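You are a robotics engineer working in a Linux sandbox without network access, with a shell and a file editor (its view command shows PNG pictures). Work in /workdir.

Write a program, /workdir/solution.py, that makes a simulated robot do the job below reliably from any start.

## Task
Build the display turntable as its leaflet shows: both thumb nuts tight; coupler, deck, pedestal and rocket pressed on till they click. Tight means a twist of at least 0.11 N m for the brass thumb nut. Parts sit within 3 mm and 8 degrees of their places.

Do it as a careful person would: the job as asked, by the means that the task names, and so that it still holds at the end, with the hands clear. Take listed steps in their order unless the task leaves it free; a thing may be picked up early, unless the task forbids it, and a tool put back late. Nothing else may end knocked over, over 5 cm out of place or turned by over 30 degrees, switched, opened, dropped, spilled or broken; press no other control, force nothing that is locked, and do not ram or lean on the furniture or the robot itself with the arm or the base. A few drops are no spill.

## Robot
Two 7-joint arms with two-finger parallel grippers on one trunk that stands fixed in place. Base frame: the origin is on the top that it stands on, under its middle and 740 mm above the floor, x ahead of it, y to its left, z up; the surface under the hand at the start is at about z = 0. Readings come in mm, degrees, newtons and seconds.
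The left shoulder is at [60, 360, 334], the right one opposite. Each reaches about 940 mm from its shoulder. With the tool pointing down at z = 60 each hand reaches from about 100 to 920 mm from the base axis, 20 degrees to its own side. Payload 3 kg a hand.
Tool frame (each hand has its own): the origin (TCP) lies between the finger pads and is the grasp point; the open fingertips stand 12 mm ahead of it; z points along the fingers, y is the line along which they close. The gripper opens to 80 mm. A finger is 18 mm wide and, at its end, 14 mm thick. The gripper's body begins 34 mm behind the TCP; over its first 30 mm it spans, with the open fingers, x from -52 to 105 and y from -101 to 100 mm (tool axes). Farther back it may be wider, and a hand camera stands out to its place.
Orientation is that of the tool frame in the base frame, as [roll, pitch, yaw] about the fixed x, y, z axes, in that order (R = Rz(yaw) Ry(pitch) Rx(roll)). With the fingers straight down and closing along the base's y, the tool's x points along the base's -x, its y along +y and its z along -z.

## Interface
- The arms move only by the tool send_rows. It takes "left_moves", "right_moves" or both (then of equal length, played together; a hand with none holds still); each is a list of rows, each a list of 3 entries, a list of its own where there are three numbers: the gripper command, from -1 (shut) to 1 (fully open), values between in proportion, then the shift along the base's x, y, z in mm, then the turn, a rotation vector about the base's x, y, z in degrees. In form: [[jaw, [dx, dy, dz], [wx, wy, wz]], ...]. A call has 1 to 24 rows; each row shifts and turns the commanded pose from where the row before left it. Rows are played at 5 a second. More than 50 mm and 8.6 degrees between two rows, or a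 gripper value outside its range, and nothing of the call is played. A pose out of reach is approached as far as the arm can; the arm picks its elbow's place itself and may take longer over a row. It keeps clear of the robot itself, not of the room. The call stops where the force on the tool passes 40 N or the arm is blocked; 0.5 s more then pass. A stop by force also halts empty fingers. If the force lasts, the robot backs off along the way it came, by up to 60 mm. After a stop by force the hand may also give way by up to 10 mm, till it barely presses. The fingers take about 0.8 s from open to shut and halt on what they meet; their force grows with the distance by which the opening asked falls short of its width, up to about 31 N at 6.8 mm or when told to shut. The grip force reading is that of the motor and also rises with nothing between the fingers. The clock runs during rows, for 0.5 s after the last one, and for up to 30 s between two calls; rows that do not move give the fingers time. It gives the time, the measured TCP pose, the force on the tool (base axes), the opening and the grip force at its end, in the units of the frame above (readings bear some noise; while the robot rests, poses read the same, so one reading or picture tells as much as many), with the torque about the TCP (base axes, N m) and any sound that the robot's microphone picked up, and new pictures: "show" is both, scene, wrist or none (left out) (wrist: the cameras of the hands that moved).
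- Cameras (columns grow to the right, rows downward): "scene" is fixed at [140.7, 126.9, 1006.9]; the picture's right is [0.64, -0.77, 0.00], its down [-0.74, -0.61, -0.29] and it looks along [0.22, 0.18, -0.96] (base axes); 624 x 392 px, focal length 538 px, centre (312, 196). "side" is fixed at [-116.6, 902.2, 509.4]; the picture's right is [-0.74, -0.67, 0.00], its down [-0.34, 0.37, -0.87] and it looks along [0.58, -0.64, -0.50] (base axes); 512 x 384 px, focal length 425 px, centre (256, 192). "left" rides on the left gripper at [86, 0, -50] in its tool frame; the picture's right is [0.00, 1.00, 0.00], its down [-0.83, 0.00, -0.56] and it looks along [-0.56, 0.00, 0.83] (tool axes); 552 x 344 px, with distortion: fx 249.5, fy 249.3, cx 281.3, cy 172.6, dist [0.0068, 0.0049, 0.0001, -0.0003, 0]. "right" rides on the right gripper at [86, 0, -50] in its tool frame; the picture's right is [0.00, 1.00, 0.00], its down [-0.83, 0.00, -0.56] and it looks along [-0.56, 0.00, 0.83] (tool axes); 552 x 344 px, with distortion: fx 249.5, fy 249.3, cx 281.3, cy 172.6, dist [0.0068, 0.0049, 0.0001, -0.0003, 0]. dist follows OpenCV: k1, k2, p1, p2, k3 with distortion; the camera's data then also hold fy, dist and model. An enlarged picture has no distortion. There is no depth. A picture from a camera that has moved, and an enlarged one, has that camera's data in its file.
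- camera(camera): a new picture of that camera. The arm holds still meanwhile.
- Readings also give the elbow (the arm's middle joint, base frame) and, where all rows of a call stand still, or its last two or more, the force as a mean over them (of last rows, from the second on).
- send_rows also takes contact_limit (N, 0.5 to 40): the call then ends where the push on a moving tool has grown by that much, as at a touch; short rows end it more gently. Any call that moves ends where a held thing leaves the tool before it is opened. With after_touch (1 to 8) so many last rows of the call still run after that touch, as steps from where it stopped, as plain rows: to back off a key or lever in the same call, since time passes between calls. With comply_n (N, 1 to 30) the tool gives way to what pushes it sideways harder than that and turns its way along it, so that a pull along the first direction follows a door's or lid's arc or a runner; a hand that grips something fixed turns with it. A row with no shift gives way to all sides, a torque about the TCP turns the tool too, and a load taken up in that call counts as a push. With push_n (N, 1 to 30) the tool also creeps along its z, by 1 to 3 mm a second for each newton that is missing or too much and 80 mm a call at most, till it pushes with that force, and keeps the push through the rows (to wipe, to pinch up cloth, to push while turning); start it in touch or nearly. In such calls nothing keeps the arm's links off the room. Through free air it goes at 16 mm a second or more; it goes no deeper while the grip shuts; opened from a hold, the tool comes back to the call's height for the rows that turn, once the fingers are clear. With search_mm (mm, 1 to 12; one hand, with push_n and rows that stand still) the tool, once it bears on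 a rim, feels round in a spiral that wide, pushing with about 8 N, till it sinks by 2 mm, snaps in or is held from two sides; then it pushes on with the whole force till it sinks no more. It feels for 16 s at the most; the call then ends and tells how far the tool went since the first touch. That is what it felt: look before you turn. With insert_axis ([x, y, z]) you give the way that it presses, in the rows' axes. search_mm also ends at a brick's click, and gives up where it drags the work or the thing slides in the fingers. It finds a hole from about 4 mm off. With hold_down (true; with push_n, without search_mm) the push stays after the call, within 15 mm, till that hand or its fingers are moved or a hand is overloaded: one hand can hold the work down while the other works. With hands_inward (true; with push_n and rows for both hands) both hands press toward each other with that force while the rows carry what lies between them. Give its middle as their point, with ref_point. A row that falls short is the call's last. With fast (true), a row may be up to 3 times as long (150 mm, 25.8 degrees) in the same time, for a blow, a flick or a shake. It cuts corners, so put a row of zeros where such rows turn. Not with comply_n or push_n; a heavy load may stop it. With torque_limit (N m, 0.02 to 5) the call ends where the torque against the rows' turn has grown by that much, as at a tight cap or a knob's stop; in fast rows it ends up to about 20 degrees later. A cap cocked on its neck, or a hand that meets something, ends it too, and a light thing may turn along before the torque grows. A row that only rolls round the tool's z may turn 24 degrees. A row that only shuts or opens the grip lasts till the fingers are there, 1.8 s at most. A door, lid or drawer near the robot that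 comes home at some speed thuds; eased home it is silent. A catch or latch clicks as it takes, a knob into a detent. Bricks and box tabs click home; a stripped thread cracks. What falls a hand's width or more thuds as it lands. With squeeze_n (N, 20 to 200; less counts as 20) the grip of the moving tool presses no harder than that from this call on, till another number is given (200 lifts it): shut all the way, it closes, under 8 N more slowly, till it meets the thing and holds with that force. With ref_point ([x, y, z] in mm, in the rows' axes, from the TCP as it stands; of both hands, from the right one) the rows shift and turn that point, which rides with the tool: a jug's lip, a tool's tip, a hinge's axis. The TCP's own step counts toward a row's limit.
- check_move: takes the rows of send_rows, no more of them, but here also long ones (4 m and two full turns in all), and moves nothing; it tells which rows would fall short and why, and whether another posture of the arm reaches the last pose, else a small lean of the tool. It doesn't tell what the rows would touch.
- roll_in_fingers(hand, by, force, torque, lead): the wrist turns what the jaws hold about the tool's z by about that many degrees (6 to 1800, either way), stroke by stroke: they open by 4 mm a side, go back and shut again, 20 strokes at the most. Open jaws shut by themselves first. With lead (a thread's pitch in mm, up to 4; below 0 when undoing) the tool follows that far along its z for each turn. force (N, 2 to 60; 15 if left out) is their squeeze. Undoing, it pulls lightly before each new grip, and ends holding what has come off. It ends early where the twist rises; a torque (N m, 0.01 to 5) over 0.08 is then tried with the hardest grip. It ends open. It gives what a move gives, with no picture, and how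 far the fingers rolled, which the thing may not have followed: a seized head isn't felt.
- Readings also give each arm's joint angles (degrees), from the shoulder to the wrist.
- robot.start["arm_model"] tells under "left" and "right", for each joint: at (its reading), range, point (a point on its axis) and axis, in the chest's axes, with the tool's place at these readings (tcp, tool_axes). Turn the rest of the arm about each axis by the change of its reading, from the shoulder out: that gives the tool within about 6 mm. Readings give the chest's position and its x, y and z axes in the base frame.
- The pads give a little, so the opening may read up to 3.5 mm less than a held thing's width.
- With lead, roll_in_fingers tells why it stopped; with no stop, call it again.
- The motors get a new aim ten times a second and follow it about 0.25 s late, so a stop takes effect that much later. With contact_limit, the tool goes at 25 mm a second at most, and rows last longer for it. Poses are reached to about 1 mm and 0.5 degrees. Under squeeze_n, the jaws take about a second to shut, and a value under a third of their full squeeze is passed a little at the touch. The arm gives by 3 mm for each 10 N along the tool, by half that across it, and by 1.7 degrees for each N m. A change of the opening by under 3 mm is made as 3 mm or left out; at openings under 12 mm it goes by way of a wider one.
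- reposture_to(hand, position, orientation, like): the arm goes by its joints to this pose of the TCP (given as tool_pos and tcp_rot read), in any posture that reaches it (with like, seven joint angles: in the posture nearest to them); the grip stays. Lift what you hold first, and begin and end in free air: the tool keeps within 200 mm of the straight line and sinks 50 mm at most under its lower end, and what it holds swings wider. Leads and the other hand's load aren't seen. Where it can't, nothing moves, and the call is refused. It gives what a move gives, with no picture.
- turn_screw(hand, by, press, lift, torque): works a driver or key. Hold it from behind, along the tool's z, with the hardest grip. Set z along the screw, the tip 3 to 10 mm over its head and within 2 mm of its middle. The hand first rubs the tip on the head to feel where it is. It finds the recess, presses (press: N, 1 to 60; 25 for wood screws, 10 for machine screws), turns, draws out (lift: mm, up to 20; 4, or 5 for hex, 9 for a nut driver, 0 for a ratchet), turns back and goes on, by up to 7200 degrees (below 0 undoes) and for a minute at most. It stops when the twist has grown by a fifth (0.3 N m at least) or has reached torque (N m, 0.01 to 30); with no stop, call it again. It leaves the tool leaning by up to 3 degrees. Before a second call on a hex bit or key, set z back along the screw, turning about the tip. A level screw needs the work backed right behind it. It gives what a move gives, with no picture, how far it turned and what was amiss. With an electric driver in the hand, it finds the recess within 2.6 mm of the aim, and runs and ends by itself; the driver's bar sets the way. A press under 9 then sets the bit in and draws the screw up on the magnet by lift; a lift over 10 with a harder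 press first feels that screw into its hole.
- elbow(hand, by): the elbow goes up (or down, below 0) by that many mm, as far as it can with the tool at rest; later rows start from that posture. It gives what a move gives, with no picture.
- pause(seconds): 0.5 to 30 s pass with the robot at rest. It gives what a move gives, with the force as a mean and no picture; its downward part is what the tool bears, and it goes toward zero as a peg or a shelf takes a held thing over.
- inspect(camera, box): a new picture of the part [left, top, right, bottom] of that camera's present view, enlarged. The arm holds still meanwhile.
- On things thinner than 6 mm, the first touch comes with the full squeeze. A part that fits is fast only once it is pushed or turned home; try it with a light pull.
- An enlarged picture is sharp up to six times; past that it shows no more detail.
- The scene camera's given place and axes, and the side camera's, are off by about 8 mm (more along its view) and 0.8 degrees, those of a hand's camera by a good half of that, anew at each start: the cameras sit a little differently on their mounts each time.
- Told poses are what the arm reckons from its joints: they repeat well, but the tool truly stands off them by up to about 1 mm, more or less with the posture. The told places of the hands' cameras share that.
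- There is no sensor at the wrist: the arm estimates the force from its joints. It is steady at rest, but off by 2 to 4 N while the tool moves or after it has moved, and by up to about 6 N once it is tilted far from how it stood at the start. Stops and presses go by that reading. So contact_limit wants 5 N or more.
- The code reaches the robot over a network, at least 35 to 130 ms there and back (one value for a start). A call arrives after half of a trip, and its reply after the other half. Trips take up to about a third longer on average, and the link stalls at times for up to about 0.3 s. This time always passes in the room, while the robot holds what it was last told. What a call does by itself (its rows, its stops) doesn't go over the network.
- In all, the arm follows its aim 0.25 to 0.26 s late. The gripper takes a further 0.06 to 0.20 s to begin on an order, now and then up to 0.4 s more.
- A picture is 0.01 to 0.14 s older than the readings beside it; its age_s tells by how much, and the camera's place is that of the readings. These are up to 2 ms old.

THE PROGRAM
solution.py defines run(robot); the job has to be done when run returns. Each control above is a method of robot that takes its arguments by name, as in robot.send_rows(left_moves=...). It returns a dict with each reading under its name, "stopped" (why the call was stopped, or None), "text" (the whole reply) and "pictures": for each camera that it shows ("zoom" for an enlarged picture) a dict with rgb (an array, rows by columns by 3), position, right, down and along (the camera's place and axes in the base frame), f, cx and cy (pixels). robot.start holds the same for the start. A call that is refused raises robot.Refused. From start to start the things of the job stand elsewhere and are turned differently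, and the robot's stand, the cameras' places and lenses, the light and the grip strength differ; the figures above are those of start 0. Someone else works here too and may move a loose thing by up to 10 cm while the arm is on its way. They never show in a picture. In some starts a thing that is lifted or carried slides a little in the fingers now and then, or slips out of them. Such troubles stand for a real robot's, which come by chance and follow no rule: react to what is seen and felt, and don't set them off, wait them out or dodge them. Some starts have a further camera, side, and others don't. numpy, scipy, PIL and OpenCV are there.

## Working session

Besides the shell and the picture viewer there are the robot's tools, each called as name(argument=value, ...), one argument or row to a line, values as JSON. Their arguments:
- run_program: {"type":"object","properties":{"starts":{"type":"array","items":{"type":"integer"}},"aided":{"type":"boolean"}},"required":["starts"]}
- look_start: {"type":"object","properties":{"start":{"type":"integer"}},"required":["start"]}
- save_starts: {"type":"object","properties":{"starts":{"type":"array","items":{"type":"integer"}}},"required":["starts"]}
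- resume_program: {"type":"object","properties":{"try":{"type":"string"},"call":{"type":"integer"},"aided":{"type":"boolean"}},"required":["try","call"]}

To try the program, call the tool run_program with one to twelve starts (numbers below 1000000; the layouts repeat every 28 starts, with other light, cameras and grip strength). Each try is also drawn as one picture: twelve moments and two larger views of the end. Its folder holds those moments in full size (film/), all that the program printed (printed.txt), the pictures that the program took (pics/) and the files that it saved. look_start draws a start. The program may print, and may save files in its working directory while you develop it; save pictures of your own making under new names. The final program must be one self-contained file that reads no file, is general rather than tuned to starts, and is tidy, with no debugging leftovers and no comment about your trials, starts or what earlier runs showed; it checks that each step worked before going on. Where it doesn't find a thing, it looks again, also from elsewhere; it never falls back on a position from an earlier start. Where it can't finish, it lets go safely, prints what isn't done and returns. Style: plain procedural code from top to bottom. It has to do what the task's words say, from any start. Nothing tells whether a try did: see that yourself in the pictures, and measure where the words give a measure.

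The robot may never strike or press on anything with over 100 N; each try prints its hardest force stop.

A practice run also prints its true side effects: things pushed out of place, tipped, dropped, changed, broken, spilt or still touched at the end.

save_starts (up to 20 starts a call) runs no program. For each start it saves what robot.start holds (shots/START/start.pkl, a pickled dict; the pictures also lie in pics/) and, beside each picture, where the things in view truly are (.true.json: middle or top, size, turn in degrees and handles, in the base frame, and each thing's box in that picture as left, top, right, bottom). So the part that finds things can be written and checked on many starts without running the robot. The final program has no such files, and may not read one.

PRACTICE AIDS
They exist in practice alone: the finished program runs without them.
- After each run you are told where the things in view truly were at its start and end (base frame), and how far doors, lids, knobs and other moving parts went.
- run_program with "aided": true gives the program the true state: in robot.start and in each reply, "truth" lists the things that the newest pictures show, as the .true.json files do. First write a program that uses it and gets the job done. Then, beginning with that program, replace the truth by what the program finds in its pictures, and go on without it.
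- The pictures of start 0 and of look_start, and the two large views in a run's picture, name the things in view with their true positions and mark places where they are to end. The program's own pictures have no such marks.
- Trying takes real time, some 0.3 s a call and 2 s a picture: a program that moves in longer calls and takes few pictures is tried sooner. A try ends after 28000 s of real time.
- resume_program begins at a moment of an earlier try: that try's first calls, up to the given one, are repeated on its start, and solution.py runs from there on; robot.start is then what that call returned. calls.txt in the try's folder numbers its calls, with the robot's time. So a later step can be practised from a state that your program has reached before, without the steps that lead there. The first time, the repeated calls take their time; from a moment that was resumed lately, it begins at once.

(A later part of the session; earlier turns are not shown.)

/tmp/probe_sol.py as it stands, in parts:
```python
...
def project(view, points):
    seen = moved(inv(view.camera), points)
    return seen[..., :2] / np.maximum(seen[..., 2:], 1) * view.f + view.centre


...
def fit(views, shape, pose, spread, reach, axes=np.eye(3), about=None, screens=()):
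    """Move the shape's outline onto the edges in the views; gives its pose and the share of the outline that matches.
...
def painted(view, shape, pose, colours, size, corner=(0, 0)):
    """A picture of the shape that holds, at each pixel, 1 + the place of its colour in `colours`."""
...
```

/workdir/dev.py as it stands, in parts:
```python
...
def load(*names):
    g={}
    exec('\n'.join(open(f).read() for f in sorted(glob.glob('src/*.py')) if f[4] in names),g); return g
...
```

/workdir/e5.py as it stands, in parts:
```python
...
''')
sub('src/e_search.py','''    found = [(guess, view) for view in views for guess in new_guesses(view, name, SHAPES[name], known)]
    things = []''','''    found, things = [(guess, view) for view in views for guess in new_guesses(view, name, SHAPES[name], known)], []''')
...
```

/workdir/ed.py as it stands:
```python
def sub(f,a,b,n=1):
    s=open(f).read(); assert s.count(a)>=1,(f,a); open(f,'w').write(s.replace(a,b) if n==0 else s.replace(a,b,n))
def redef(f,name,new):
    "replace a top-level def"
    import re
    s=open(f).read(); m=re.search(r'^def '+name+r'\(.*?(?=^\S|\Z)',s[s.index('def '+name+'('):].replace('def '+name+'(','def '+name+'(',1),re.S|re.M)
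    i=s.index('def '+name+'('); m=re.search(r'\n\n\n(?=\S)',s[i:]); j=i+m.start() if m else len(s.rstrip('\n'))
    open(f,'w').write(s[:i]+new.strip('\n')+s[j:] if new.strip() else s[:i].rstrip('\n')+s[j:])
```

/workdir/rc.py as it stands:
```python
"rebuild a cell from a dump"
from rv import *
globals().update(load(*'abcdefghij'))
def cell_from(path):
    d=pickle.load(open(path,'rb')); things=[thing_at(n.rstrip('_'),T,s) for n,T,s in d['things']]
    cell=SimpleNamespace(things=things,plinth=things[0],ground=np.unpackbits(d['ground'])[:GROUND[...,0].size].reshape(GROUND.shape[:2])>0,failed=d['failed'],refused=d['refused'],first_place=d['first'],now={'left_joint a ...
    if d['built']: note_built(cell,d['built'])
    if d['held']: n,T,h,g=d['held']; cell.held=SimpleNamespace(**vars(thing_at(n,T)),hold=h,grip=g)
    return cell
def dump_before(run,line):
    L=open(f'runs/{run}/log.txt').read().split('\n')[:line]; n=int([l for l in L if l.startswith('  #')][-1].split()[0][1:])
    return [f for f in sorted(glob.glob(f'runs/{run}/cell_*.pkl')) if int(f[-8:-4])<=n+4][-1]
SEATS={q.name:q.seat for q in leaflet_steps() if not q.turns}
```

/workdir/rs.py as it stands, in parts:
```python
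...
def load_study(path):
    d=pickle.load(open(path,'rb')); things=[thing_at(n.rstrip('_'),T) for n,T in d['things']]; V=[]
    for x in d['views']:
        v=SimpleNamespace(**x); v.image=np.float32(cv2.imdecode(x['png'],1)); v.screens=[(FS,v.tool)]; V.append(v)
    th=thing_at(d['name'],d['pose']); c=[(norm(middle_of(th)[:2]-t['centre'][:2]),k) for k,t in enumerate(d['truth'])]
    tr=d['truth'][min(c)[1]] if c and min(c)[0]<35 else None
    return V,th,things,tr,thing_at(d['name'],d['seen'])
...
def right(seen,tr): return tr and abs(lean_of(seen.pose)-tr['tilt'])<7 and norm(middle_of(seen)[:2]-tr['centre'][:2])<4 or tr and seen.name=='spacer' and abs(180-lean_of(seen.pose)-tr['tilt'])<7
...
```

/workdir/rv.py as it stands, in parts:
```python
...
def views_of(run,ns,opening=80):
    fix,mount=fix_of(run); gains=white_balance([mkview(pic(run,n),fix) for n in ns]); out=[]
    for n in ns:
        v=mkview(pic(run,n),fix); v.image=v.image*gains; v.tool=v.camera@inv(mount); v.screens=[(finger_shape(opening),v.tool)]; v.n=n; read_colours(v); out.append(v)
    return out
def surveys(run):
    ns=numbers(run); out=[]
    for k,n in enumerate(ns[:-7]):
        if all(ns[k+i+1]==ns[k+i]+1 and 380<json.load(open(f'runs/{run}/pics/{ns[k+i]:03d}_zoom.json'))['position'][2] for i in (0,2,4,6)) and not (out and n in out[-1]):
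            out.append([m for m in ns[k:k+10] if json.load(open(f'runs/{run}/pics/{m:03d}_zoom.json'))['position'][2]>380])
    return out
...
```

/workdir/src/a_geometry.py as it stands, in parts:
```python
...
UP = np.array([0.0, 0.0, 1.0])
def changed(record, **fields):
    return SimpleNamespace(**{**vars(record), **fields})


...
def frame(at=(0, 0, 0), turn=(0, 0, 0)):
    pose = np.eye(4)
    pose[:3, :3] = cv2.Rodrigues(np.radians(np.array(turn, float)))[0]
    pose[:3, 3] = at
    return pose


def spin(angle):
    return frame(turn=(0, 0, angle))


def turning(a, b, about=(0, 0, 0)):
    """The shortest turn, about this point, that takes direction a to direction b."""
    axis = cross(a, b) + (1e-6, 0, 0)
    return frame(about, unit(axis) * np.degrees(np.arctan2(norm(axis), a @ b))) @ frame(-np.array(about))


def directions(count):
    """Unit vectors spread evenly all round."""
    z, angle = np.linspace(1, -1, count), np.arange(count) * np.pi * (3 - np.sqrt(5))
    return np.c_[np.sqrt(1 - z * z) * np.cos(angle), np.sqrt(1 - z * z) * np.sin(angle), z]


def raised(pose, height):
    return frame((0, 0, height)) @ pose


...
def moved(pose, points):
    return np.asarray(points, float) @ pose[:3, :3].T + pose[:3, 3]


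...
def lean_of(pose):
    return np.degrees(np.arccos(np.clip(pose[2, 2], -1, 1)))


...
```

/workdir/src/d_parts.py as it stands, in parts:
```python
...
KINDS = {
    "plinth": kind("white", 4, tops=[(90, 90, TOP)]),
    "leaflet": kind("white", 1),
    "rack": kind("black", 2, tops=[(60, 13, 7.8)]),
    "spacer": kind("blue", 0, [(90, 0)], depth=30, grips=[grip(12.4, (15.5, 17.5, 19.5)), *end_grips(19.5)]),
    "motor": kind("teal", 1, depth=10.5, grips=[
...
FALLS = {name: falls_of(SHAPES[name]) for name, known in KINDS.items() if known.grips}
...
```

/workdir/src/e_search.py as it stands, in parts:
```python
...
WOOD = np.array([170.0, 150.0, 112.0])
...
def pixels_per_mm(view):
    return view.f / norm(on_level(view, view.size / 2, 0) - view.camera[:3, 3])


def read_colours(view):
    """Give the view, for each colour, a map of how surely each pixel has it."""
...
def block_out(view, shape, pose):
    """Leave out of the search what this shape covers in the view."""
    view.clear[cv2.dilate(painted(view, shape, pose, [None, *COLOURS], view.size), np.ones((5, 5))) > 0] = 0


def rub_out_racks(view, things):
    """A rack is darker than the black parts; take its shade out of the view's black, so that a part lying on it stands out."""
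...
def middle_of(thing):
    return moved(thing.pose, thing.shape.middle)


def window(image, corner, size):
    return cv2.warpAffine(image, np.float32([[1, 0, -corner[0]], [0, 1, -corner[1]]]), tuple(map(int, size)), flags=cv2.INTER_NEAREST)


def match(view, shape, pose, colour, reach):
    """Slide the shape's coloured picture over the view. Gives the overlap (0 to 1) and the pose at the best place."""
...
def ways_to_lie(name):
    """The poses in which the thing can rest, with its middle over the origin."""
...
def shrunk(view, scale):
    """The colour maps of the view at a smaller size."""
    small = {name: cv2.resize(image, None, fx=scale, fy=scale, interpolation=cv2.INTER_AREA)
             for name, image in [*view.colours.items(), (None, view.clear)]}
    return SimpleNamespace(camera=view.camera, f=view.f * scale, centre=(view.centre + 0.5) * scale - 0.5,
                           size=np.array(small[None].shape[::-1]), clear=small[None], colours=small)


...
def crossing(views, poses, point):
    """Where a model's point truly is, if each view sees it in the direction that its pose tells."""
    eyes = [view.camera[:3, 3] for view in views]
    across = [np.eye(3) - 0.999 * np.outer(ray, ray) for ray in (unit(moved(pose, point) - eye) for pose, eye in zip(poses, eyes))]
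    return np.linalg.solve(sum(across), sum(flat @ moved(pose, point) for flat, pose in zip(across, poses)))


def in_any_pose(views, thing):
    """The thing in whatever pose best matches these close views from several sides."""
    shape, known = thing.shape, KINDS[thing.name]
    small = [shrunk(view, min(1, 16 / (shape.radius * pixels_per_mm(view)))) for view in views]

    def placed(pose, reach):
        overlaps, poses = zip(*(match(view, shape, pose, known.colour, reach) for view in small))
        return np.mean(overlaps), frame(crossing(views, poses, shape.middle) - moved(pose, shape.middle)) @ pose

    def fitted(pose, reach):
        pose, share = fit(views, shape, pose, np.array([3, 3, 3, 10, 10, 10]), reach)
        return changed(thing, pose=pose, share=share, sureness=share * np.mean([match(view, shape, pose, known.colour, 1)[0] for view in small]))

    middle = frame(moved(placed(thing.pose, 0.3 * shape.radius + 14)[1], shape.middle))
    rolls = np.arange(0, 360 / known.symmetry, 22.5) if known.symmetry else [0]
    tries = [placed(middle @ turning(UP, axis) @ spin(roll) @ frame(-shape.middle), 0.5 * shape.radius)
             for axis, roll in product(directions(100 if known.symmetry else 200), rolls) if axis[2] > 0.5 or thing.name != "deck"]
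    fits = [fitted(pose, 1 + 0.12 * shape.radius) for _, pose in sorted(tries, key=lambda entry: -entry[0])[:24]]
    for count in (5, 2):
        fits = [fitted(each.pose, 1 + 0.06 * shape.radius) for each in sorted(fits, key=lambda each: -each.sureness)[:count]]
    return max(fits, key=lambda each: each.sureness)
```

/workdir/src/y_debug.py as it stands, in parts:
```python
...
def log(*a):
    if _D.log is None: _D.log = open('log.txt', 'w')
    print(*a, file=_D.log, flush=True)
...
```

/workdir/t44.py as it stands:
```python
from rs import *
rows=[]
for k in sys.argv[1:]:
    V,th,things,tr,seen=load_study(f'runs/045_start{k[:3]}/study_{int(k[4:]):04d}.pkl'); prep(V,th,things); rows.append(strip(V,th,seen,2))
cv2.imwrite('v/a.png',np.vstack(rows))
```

```bash
cd /workdir; export OMP_NUM_THREADS=1 OPENBLAS_NUM_THREADS=1; cat > p1.py <<'EOF'
from ed import *
redef('src/e_search.py','in_any_pose','''def sunk(thing, others):
    """How deep the thing would stick in the top or in what stands on it."""
    corners = moved(thing.pose, thing.shape.corners)
    depths = [-corners[:, 2].min()]
    for other in others:
        x, y, z = moved(inv(other.pose), corners).T
        depths += [np.min([half_x - abs(x), half_y - abs(y), height - z], axis=0).max() for half_x, half_y, height in other.tops]
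    return max(depths)


def in_any_pose(views, thing, others):
    """The thing in whatever pose best matches these close views from several sides."""
    shape, known = thing.shape, KINDS[thing.name]
    small = [shrunk(view, min(1, 16 / (shape.radius * pixels_per_mm(view)))) for view in views]
    screens = [(other.shape, other.pose) for other in others if other.name == "plinth"]

    def placed(pose, reach):
        overlaps, poses = zip(*(match(view, shape, pose, known.colour, reach) for view in small))
        return np.mean(overlaps), frame(crossing(views, poses, shape.middle) - moved(pose, shape.middle)) @ pose

    def likeliest(poses, count):
        return [pose for _, pose in sorted((placed(middle @ pose, 0.5 * shape.radius) for pose in poses), key=lambda entry: -entry[0])[:count]]

    def fitted(pose, reach):
        pose, share = fit(views, shape, pose, np.array([3, 3, 3, 10, 10, 10]), reach, screens=screens)
        share /= 1 + max(0, sunk(changed(thing, pose=pose), others) - 1.5) ** 2
        overlap = np.mean([match(view, shape, pose, known.colour, 1)[0] for view in small])
        return changed(thing, pose=pose, share=share, sureness=share * np.sqrt(overlap))

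    middle = frame(moved(placed(thing.pose, 0.3 * shape.radius + 14)[1], shape.middle))
    rolls = np.arange(0, 360 / known.symmetry, 22.5) if known.symmetry else [0]
    odd = [turning(UP, axis) @ spin(roll) @ frame(-shape.middle) for axis, roll in product(directions(100 if known.symmetry else 200), rolls)
           if axis[2] > 0.5 or thing.name != "deck"]
    level = likeliest([frame(-moved(pose, shape.middle)) @ pose for pose in ways_to_lie(thing.name)], 8)
    level = [raised(pose, sunk(changed(thing, pose=pose), others)) for pose in level]
    fits = [fitted(pose, 1 + 0.12 * shape.radius) for pose in [thing.pose, *level, *likeliest(odd, 24)]]
    for count in (6, 2):
        fits = [fitted(each.pose, 1 + 0.06 * shape.radius) for each in sorted(fits, key=lambda each: -each.sureness)[:count]]
    return max(fits, key=lambda each: each.sureness)
''')
EOF
python p1.py; cat > t45.py <<'EOF'
"offline study test: t45.py part nparts [bad]"
from rs import *
def prep2(V,th,things):
    for v in V:
        read_colours(v); rub_out_racks(v,things)
        c=KINDS[th.name].colour
        if MERGE and c in ('black','teal'): v.colours[c]=v.colours[c]+v.colours['steel']
        for o in things:
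            if o.name!='rack' and KINDS[o.name].colour==c and norm(middle_of(o)-middle_of(th))>0.7*max(o.shape.radius,th.shape.radius): block_out(v,o.shape,o.pose)
MERGE=int(sys.argv[1])
F=pickle.load(open('v/bad.pkl','rb')) if sys.argv[2]=='bad' else sorted(glob.glob('runs/045_*/study_*.pkl'))[int(sys.argv[2])::2]
for f in F:
    V,th,things,tr,old=load_study(f)
    t=time.time(); prep2(V,th,things); s=in_any_pose(V,th,things)
    print(f[14:17],f[-8:-4],th.name,tr and (tr['centre'],tr['tilt']),'seen',middle_of(s).round(),round(lean_of(s.pose)),f'share {s.share:.2f} sure {s.sureness:.2f}','OK' if right(s,tr) else 'BAD' if tr else '?', f'{time.time()-t:.0f}s',flush=True)
EOF
(python t45.py 0 bad > v/m0.txt 2>&1 &  python t45.py 1 bad > v/m1.txt 2>&1; wait); cat v/m0.txt; echo; cat v/m1.txt
```

```text
280 0391 pedestal ([454.0, 270.0, 17.0], 131) seen [442. 270.  34.] 85 share 0.24 sure 0.16 BAD 4s
283 0613 post ([484.0, 416.0, 10.0], 90) seen [481. 409.  13.] 103 share 0.28 sure 0.11 BAD 6s
283 0668 post ([489.0, 427.0, 21.0], 0) seen [489. 434.  20.] 4 share 0.27 sure 0.14 BAD 6s
284 0124 nut ([456.0, 24.0, 78.0], 179) seen [456.  24.   6.] 179 share 0.61 sure 0.58 OK 3s
284 0470 spacer ([493.0, 262.0, 10.0], 0) seen [512. 279.   5.] 90 share 0.83 sure 0.77 BAD 2s
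285 0165 nut ([397.0, 169.0, 7.0], 180) seen [396. 168.   5.] 178 share 0.50 sure 0.47 OK 3s
285 0214 nut ([436.0, 227.0, 77.0], 176) seen [435. 226.   4.] 179 share 0.40 sure 0.38 OK 3s
286 0249 post ([220.0, -65.0, 14.0], 90) seen [219. -64.  13.] 90 share 0.67 sure 0.32 OK 7s
286 0533 nut ([402.0, 194.0, 7.0], 180) seen [401. 194.   6.] 176 share 0.51 sure 0.44 OK 3s
286 0666 nut ([442.0, 358.0, 7.0], 180) seen [441. 357.   6.] 179 share 0.56 sure 0.53 OK 3s
287 0633 motor ([363.0, -25.0, 18.0], 0) seen [363. -25.  17.] 0 share 0.73 sure 0.47 OK 11s
293 0088 motor ([336.0, 318.0, 18.0], 0) seen [334. 317.  17.] 1 share 0.58 sure 0.38 OK 11s
298 0084 post ([473.0, 204.0, 10.0], 90) seen [473. 203.   9.] 90 share 0.88 sure 0.62 OK 6s
298 0271 motor ([259.0, 270.0, 18.0], 0) seen [259. 270.  18.] 0 share 0.74 sure 0.48 OK 10s
304 0690 pedestal ([440.0, -133.0, 17.0], 131) seen [ 442. -133.   21.] 117 share 0.32 sure 0.25 BAD 4s

280 0391 pedestal ([454.0, 270.0, 17.0], 131) seen [442. 270.  34.] 85 share 0.24 sure 0.17 BAD 4s
283 0613 post ([484.0, 416.0, 10.0], 90) seen [482. 409.  14.] 103 share 0.29 sure 0.13 BAD 7s
283 0668 post ([489.0, 427.0, 21.0], 0) seen [490. 434.  20.] 3 share 0.28 sure 0.15 BAD 7s
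284 0124 nut ([456.0, 24.0, 78.0], 179) seen [456.  24.   6.] 179 share 0.61 sure 0.58 OK 3s
284 0470 spacer ([493.0, 262.0, 10.0], 0) seen [512. 279.   5.] 90 share 0.83 sure 0.77 BAD 3s
285 0165 nut ([397.0, 169.0, 7.0], 180) seen [396. 168.   5.] 178 share 0.50 sure 0.47 OK 3s
285 0214 nut ([436.0, 227.0, 77.0], 176) seen [435. 226.   4.] 179 share 0.40 sure 0.38 OK 3s
286 0249 post ([220.0, -65.0, 14.0], 90) seen [219. -64.  13.] 90 share 0.67 sure 0.46 OK 6s
286 0533 nut ([402.0, 194.0, 7.0], 180) seen [401. 194.   6.] 176 share 0.51 sure 0.44 OK 3s
286 0666 nut ([442.0, 358.0, 7.0], 180) seen [441. 357.   6.] 179 share 0.56 sure 0.53 OK 3s
287 0633 motor ([363.0, -25.0, 18.0], 0) seen [363. -25.  17.] 0 share 0.73 sure 0.56 OK 11s
293 0088 motor ([336.0, 318.0, 18.0], 0) seen [334. 317.  17.] 1 share 0.58 sure 0.44 OK 11s
298 0084 post ([473.0, 204.0, 10.0], 90) seen [473. 203.   9.] 90 share 0.88 sure 0.73 OK 7s
298 0271 motor ([259.0, 270.0, 18.0], 0) seen [259. 270.  18.] 0 share 0.73 sure 0.56 OK 11s
304 0690 pedestal ([440.0, -133.0, 17.0], 131) seen [ 442. -133.   21.] 117 share 0.33 sure 0.26 BAD 4s
```

```bash
cd /workdir; export OMP_NUM_THREADS=1 OPENBLAS_NUM_THREADS=1; python t44.py 280/391 283/613 283/668 304/690; (nohup python t45.py 1 0 > v/m0.txt 2>&1 &) ; (nohup python t45.py 1 1 > v/m1.txt 2>&1 &); echo started
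```

```text
started
```

View /workdir/v/a.png

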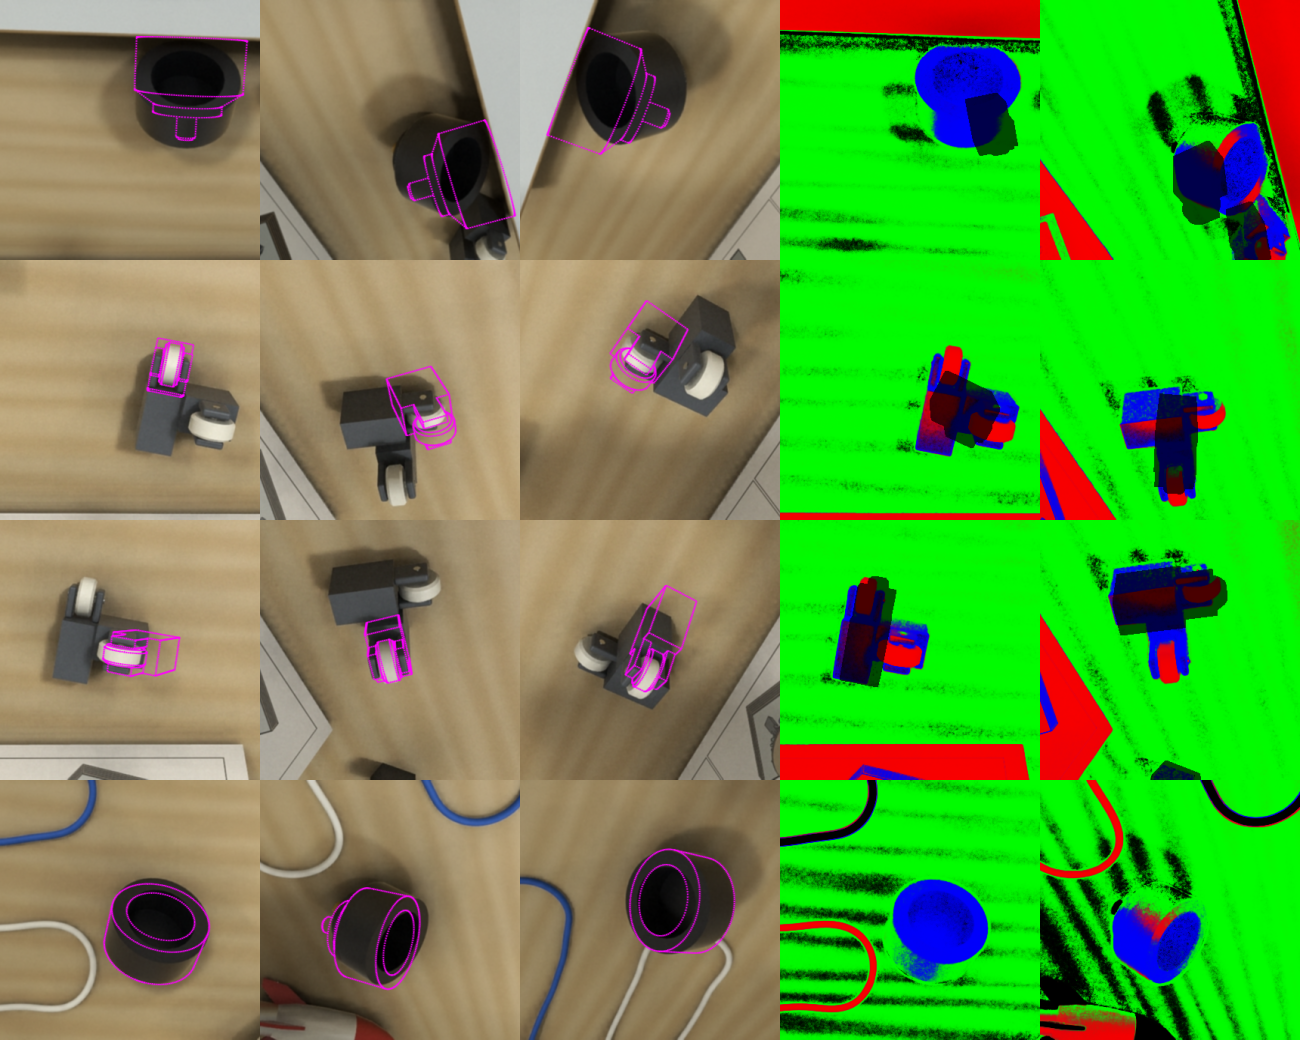

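```bash
cd /workdir; export OMP_NUM_THREADS=1 OPENBLAS_NUM_THREADS=1; cat > t46.py <<'EOF'
from rc import *
for n,f in FALLS.items():
    e=f.ends[:4000]; sym=KINDS[n].symmetry
    tilt=np.degrees(np.arccos(e[:,2].clip(-1,1))).round(); az=np.degrees(np.arctan2(e[:,1],-e[:,0]))
    az=np.where((tilt%180==0)|(sym==0),0,az.round()%(360/max(sym,1)))
    u,c=np.unique(np.c_[tilt,(az/3).round()*3],axis=0,return_counts=True)
    print(n,[(int(a),int(b),round(k/40,1)) for (a,b),k in zip(u,c) if k>30])
EOF
python t46.py; sleep 300; cat v/m0.txt v/m1.txt | wc -l;  grep -h BAD v/m0.txt v/m1.txt
```

```text
spacer [(0, 0, np.float64(7.9)), (90, 0, np.float64(84.2)), (180, 0, np.float64(7.9))]
motor [(0, 0, np.float64(49.6)), (90, 144, np.float64(5.0)), (90, 216, np.float64(5.6)), (103, 54, np.float64(1.2)), (103, 306, np.float64(1.0)), (121, 144, np.float64(3.6)), (121, 216, np.float64(2.9)), (134, 225, np.float64(0.9)), (162, 0, np.float64(30.2))]
nut [(0, 0, np.float64(11.6)), (51, 0, np.float64(20.3)), (90, 0, np.float64(44.0)), (180, 0, np.float64(24.2))]
post [(0, 0, np.float64(6.2)), (90, 0, np.float64(38.0)), (90, 90, np.float64(55.8))]
coupler [(0, 0, np.float64(48.7)), (90, 45, np.float64(6.1)), (155, 45, np.float64(43.7)), (180, 0, np.float64(1.6))]
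deck [(0, 0, np.float64(49.1)), (180, 0, np.float64(50.9))]
pedestal [(0, 0, np.float64(19.8)), (90, 0, np.float64(39.6)), (131, 0, np.float64(40.3))]
rocket [(0, 0, np.float64(5.2)), (95, 45, np.float64(66.9)), (101, 21, np.float64(6.2)), (102, 3, np.float64(7.8)), (102, 15, np.float64(3.4)), (102, 75, np.float64(7.4)), (102, 87, np.float64(3.1))]
133
280 0391 pedestal ([454.0, 270.0, 17.0], 131) seen [442. 270.  34.] 85 share 0.24 sure 0.17 BAD 4s
284 0508 spacer ([493.0, 262.0, 10.0], 0) seen [464. 268.   5.] 90 share 0.81 sure 0.74 BAD 2s
286 0571 nut ([402.0, 194.0, 7.0], 180) seen [401. 194.   8.] 87 share 0.28 sure 0.24 BAD 2s
286 0609 nut ([402.0, 194.0, 7.0], 180) seen [400. 193.   9.] 90 share 0.26 sure 0.22 BAD 3s
283 0613 post ([484.0, 416.0, 10.0], 90) seen [482. 409.  14.] 103 share 0.29 sure 0.13 BAD 6s
283 0668 post ([489.0, 427.0, 21.0], 0) seen [490. 434.  20.] 3 share 0.28 sure 0.15 BAD 6s
284 0470 spacer ([493.0, 262.0, 10.0], 0) seen [512. 279.   5.] 90 share 0.83 sure 0.77 BAD 2s
285 0261 nut ([408.0, 195.0, 9.0], 90) seen [409. 193.   8.] 172 share 0.40 sure 0.37 BAD 3s
286 0552 nut ([402.0, 194.0, 7.0], 180) seen [402. 194.   8.] 87 share 0.23 sure 0.20 BAD 3s
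286 0590 nut ([402.0, 194.0, 7.0], 180) seen [402. 194.   8.] 89 share 0.25 sure 0.22 BAD 2s
286 0628 nut ([402.0, 194.0, 7.0], 180) seen [400. 194.   9.] 90 share 0.26 sure 0.22 BAD 2s
```

```bash
cd /workdir; pgrep -f t45.py; cat v/m0.txt v/m1.txt | wc -l;  grep -h BAD v/m0.txt v/m1.txt; grep -h OK v/m0.txt v/m1.txt | awk '{for(i=1;i<=NF;i++) if($i=="share") print $3, $(i+1)}' | sort -k2 -n | head -24 | tr '\n' ';'; echo; grep -h '?' v/m0.txt v/m1.txt | awk '{for(i=1;i<=NF;i++) if($i=="share") print $1"/"$2, $3, $(i+1)}' | sort -k3 -n -r | head -30 | tr '\n' ';'
```

```text
229
280 0391 pedestal ([454.0, 270.0, 17.0], 131) seen [442. 270.  34.] 85 share 0.24 sure 0.17 BAD 4s
284 0508 spacer ([493.0, 262.0, 10.0], 0) seen [464. 268.   5.] 90 share 0.81 sure 0.74 BAD 2s
286 0571 nut ([402.0, 194.0, 7.0], 180) seen [401. 194.   8.] 87 share 0.28 sure 0.24 BAD 2s
286 0609 nut ([402.0, 194.0, 7.0], 180) seen [400. 193.   9.] 90 share 0.26 sure 0.22 BAD 3s
304 0690 pedestal ([440.0, -133.0, 17.0], 131) seen [ 442. -133.   21.] 117 share 0.33 sure 0.26 BAD 3s
283 0613 post ([484.0, 416.0, 10.0], 90) seen [482. 409.  14.] 103 share 0.29 sure 0.13 BAD 6s
283 0668 post ([489.0, 427.0, 21.0], 0) seen [490. 434.  20.] 3 share 0.28 sure 0.15 BAD 6s
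284 0470 spacer ([493.0, 262.0, 10.0], 0) seen [512. 279.   5.] 90 share 0.83 sure 0.77 BAD 2s
285 0261 nut ([408.0, 195.0, 9.0], 90) seen [409. 193.   8.] 172 share 0.40 sure 0.37 BAD 3s
286 0552 nut ([402.0, 194.0, 7.0], 180) seen [402. 194.   8.] 87 share 0.23 sure 0.20 BAD 3s
286 0590 nut ([402.0, 194.0, 7.0], 180) seen [402. 194.   8.] 89 share 0.25 sure 0.22 BAD 2s
286 0628 nut ([402.0, 194.0, 7.0], 180) seen [400. 194.   9.] 90 share 0.26 sure 0.22 BAD 2s
298 0103 post ([473.0, 204.0, 10.0], 90) seen [484. 215.  29.] 32 share 0.29 sure 0.19 BAD 7s
spacer 0.32;pedestal 0.36;deck 0.37;nut 0.40;pedestal 0.44;rocket 0.49;nut 0.50;rocket 0.50;nut 0.51;nut 0.51;rocket 0.52;nut 0.53;rocket 0.53;nut 0.54;rocket 0.54;nut 0.55;nut 0.56;motor 0.57;motor 0.57;motor 0.57;motor 0.58;motor 0.58;spacer 0.59;motor 0.60;
284/0546 spacer 0.91;281/0640 rocket 0.86;284/0723 pedestal 0.83;284/0698 pedestal 0.82;284/0679 pedestal 0.79;284/0629 pedestal 0.79;284/0654 pedestal 0.78;284/0205 motor 0.71;284/0086 nut 0.65;298/0241 motor 0.62;281/0334 nut 0.56;281/0487 nut 0.52;281/0213 spacer 0.41;296/0643 coupler 0.39;296/0511 coupler 0.39;287/0322 post 0.36;296/0362 coupler 0.34;287/0331 post 0.32;296/0634 coupler 0.30;284/0754 pedestal 0.30;281/0433 nut 0.29;296/0502 coupler 0.27;285/0439 motor 0.27;283/0544 post 0.27;281/0403 nut 0.27;283/0553 post 0.26;286/0110 spacer 0.24;281/0546 nut 0.24;281/0382 nut 0.24;296/0663 coupler 0.23;
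```

```bash
cd /workdir; export OMP_NUM_THREADS=1 OPENBLAS_NUM_THREADS=1; grep -n "LIES" runs/045_*/log.txt | grep -E ", (1[45678][0-9]|90)\)" | awk -F: '{print $1":"$2, $3}' | sed 's/runs.045_start//; s/.log.txt//' | awk '{k=substr($1,1,3) $3 $4; if(k!=l) print; l=k}' | head -50; ls runs/045_start293/pics | head -5; cat rv.py
```

```text
280:84 LIES [([262.0, 447.0, 7.0], 154.0, 180)]
283:585 LIES [([482.0, 402.0, 10.0], 170.0, 90)]
285:180 LIES [([397.0, 169.0, 7.0], 35.0, 180)]
285:284 LIES [([293.0, 397.0, 7.0], 43.0, 0), ([408.0, 195.0, 9.0], 46.0, 90)]
285:431 LIES [([169.0, 88.0, 21.0], -43.0, 151)]
286:255 LIES [([220.0, -65.0, 14.0], -130.0, 90)]
286:549 LIES [([402.0, 194.0, 7.0], 169.0, 180)]
287:85 LIES [([306.0, 406.0, 13.0], -47.0, 180)]
287:195 LIES [([438.0, 149.0, 7.0], -163.0, 90)]
287:344 LIES [([93.0, 78.0, 10.0], 129.0, 90)]
288:322 LIES [([330.0, 319.0, 10.0], -127.0, 161)]
288:486 LIES [([92.0, 278.0, 9.0], 20.0, 90)]
288:680 LIES [([461.0, 210.0, 6.0], -146.0, 90)]
288:770 LIES [([347.0, -7.0, 10.0], 147.0, 180)]
293:331 LIES [([452.0, 328.0, 6.0], -78.0, 90)]
293:607 LIES [([460.0, 193.0, 9.0], 141.0, 90)]
296:84 LIES [([315.0, 425.0, 13.0], 166.0, 155)]
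296:180 LIES [([500.0, 48.0, 13.0], -158.0, 155)]
296:286 LIES [([449.0, -7.0, 30.0], 6.0, 90)]
298:82 LIES [([473.0, 204.0, 10.0], -64.0, 90)]
304:844 LIES [([468.0, 253.0, 21.0], 103.0, 0), ([279.0, -33.0, 11.0], 107.0, 90)]
000_left.json
000_left.png
000_right.json
000_right.png
000_scene.json
"replay views of a run"
from dev import *
import json,os
globals().update(load(*'abcdefghi'))
def pic(run,n):
    j=json.load(open(f'runs/{run}/pics/{n:03d}_zoom.json')); j['rgb']=cv2.imread(f'runs/{run}/pics/{n:03d}_zoom.png')[:,:,::-1]; return j
def numbers(run): return sorted(int(os.path.basename(f).split('_')[0]) for f in glob.glob(f'runs/{run}/pics/*_zoom.json'))
def fix_of(run):
    d=pickle.load(open(sorted(glob.glob(f'runs/{run}/dbg_*_*.pkl'))[-1],'rb')); v=d['view']
    js={n:json.load(open(f'runs/{run}/pics/{n:03d}_zoom.json')) for n in numbers(run)}; n=min(js,key=lambda n:norm(js[n]['position']-v['camera'][:3,3])+abs(js[n]['f']-v['f']))
    return inv(camT(js[n]))@v['camera'], inv(v['tool'])@v['camera']
def views_of(run,ns,opening=80):
    fix,mount=fix_of(run); gains=white_balance([mkview(pic(run,n),fix) for n in ns]); out=[]
    for n in ns:
        v=mkview(pic(run,n),fix); v.image=v.image*gains; v.tool=v.camera@inv(mount); v.screens=[(finger_shape(opening),v.tool)]; v.n=n; read_colours(v); out.append(v)
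    return out
def surveys(run):
    ns=numbers(run); out=[]
    for k,n in enumerate(ns[:-7]):
        if all(ns[k+i+1]==ns[k+i]+1 and 380<json.load(open(f'runs/{run}/pics/{ns[k+i]:03d}_zoom.json'))['position'][2] for i in (0,2,4,6)) and not (out and n in out[-1]):
            out.append([m for m in ns[k:k+10] if json.load(open(f'runs/{run}/pics/{m:03d}_zoom.json'))['position'][2]>380])
    return out
def show(t): return f"{t.name} {middle_of(t).round()} lean{lean_of(t.pose):.0f} s{t.sureness:.2f}"+(f" sh{t.share:.2f}" if hasattr(t,'share') else '')
```

```bash
cd /workdir; export OMP_NUM_THREADS=1 OPENBLAS_NUM_THREADS=1; cat > t47.py <<'EOF'
"survey crops round a place after a given log line: t47.py start:line:x,y ..."
from rc import *
import re
def survey_after(run,line):
    L=open(f'runs/{run}/log.txt').read().split('\n')[:line]; n=int([l for l in L if l.startswith('  #')][-1].split()[0][1:])
    S=[s for s in surveys(run) if s[-1]<=n]; return S[-1]
if __name__=='__main__':
  rows=[]
  for a in sys.argv[1:]:
    s,l,p=a.split(':'); run='045_start'+s; p=np.r_[list(map(float,p.split(','))),10]
    V=views_of(run,survey_after(run,int(l))); ims=[]
    for v in V:
        c=project(v,p)
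        if (c>0).all() and (c<v.size).all():
            w=lambda im: cv2.resize(window(im,c-60,(120,120)),(240,240)); C=v.colours
            ims+= [w(np.uint8(v.image.clip(0,255))[:,:,::-1].copy()), w(np.uint8(255*np.dstack([C['black'],C['teal'],C['steel']+C['white']])))]
    ims=(ims+[np.zeros((240,240,3),np.uint8)]*6)[:6]; rows.append(np.hstack(ims))
  cv2.imwrite('v/a.png',np.vstack(rows))
EOF
python t47.py 285:431:169,88 288:322:330,319 288:770:347,-7 296:286:449,-7
```

```text
(no output)
```

View /workdir/v/a.png

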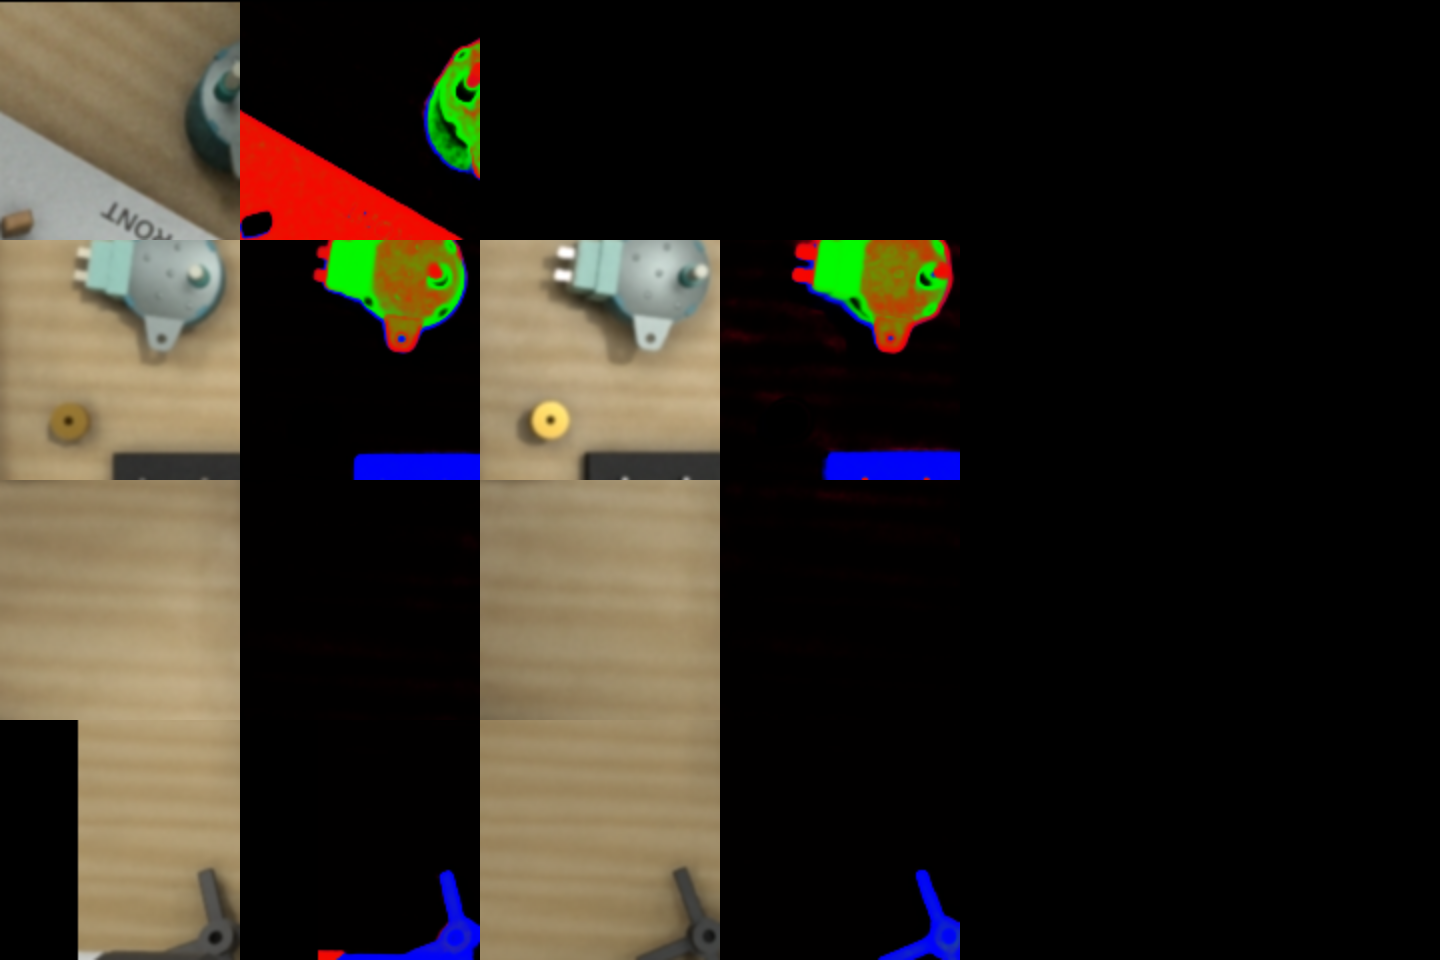

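```bash
cd /workdir; export OMP_NUM_THREADS=1 OPENBLAS_NUM_THREADS=1; sed -i 's/S=\[s for s in surveys(run) if s\[-1\]<=n\]; return S\[-1\]/S=[s for s in surveys(run) if s[-1]>n]; return S[0]/' t47.py; python t47.py 285:431:169,88 288:322:330,319 288:770:347,-7 296:286:449,-7
```

```text
(no output)
```

View /workdir/v/a.png

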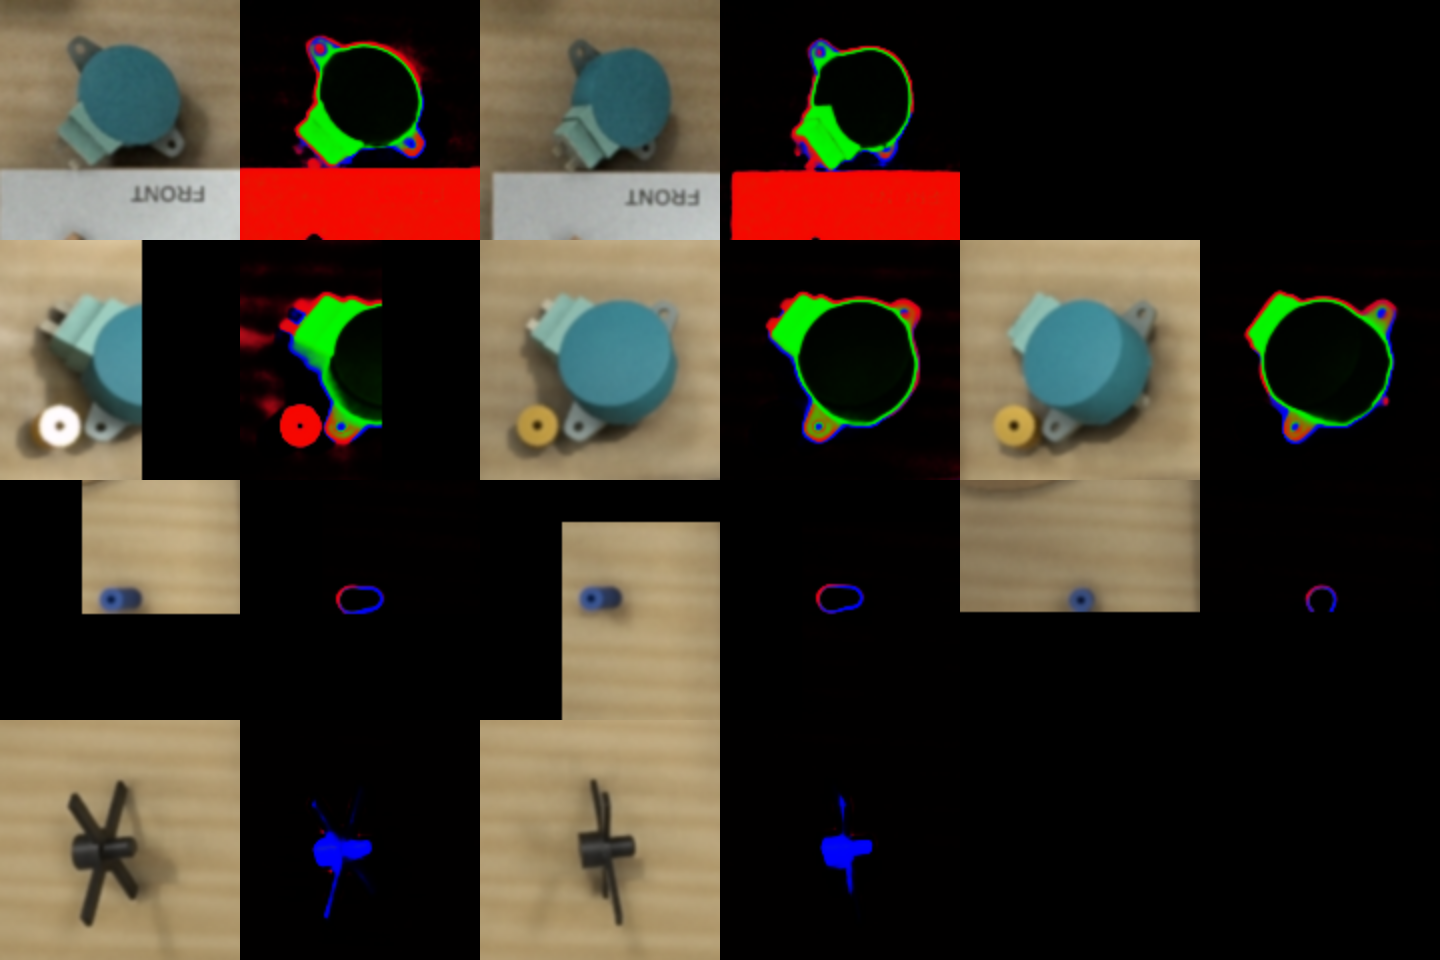

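```bash
cd /workdir; export OMP_NUM_THREADS=1 OPENBLAS_NUM_THREADS=1; cat > t48.py <<'EOF'
from t47 import *
from rs import load_study
def feats(view):
    logs = np.log((view.image + 6) / (WOOD + 6))
    tint, brightness = logs[..., [0, 2]] - logs[..., [1]], logs[..., 1]
    is_wood = np.float32(norm(tint, axis=2) < 0.11)
    level = cv2.GaussianBlur(brightness * is_wood, (0, 0), 25) / (cv2.GaussianBlur(is_wood, (0, 0), 25) + 0.01)
    return np.dstack([tint, brightness - level])
for s,l,p in (('285',431,(169,88,25)),('288',322,(330,319,20))):
    for v in views_of('045_start'+s,survey_after('045_start'+s,l)):
        c=project(v,np.array(p,float))
        if (c>0).all() and (c<v.size).all():
            F=window(np.float32(feats(v)),c-40,(80,80)).reshape(-1,3); F=F[F[:,0]<-0.4]; print(s,len(F),np.percentile(F,[10,50,90],axis=0).T.round(2).tolist())
# pixels inside rightly fitted black parts that do not read as black; and the wood round them
import re
ins=[];outs=[]
for line in open('v/m0.txt').read().split('\n')+open('v/m1.txt').read().split('\n'):
    if ' OK ' in line and line.split()[2] in('pedestal','coupler','post'):
        V,th,things,tr,seen=load_study(f'runs/045_start{line[:3]}/study_{line[4:8]}.pkl')
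        if abs(lean_of(seen.pose)-tr['tilt'])>3: continue
        for v in V:
            read_colours(v); m=painted(v,seen.shape,seen.pose,['black'],v.size); F=feats(v)
            w=painted(v,seen.shape,seen.pose,['white','brass'],v.size)
            i=(cv2.erode(m,np.ones((7,7)))>0)&(w==0)&(v.colours['black']+v.colours['steel']<0.5); ins.append(F[i][::5])
            o=(cv2.dilate(m|w,np.ones((41,41)))>0)&(cv2.dilate(m|w,np.ones((9,9)))==0)&(v.colours['wood']>0.5); outs.append(F[o][::5])
for n,X in (('in',np.vstack(ins)),('out',np.vstack(outs))): print(n,len(X),np.percentile(X,[0.2,1,5,25,50,75,95],axis=0).T.round(2))
EOF
python t48.py
```

```text
285 2224 [[-0.83, -0.77, -0.43], [0.2, 0.35, 0.36], [-0.21, -0.14, 0.05]]
285 2107 [[-0.85, -0.8, -0.42], [0.2, 0.35, 0.36], [-0.23, -0.12, 0.23]]
288 1299 [[-0.77, -0.68, -0.48], [0.24, 0.35, 0.37], [-0.61, 0.03, 0.17]]
288 2817 [[-0.83, -0.75, -0.61], [0.29, 0.36, 0.37], [-0.33, -0.03, 0.09]]
288 3015 [[-0.86, -0.8, -0.61], [0.29, 0.36, 0.37], [-0.3, -0.05, 0.11]]
in 43394 [[-0.27 -0.23 -0.13 -0.02  0.01  0.03  0.05]
 [-0.28 -0.16 -0.09 -0.03  0.01  0.08  0.28]
 [-2.55 -1.83 -0.91 -0.57 -0.44 -0.28  0.55]]
out 207532 [[-0.03 -0.02 -0.01 -0.    0.01  0.02  0.03]
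 [-0.08 -0.07 -0.06 -0.04 -0.02 -0.    0.03]
 [-1.05 -0.45 -0.21 -0.02  0.03  0.08  0.17]]
```

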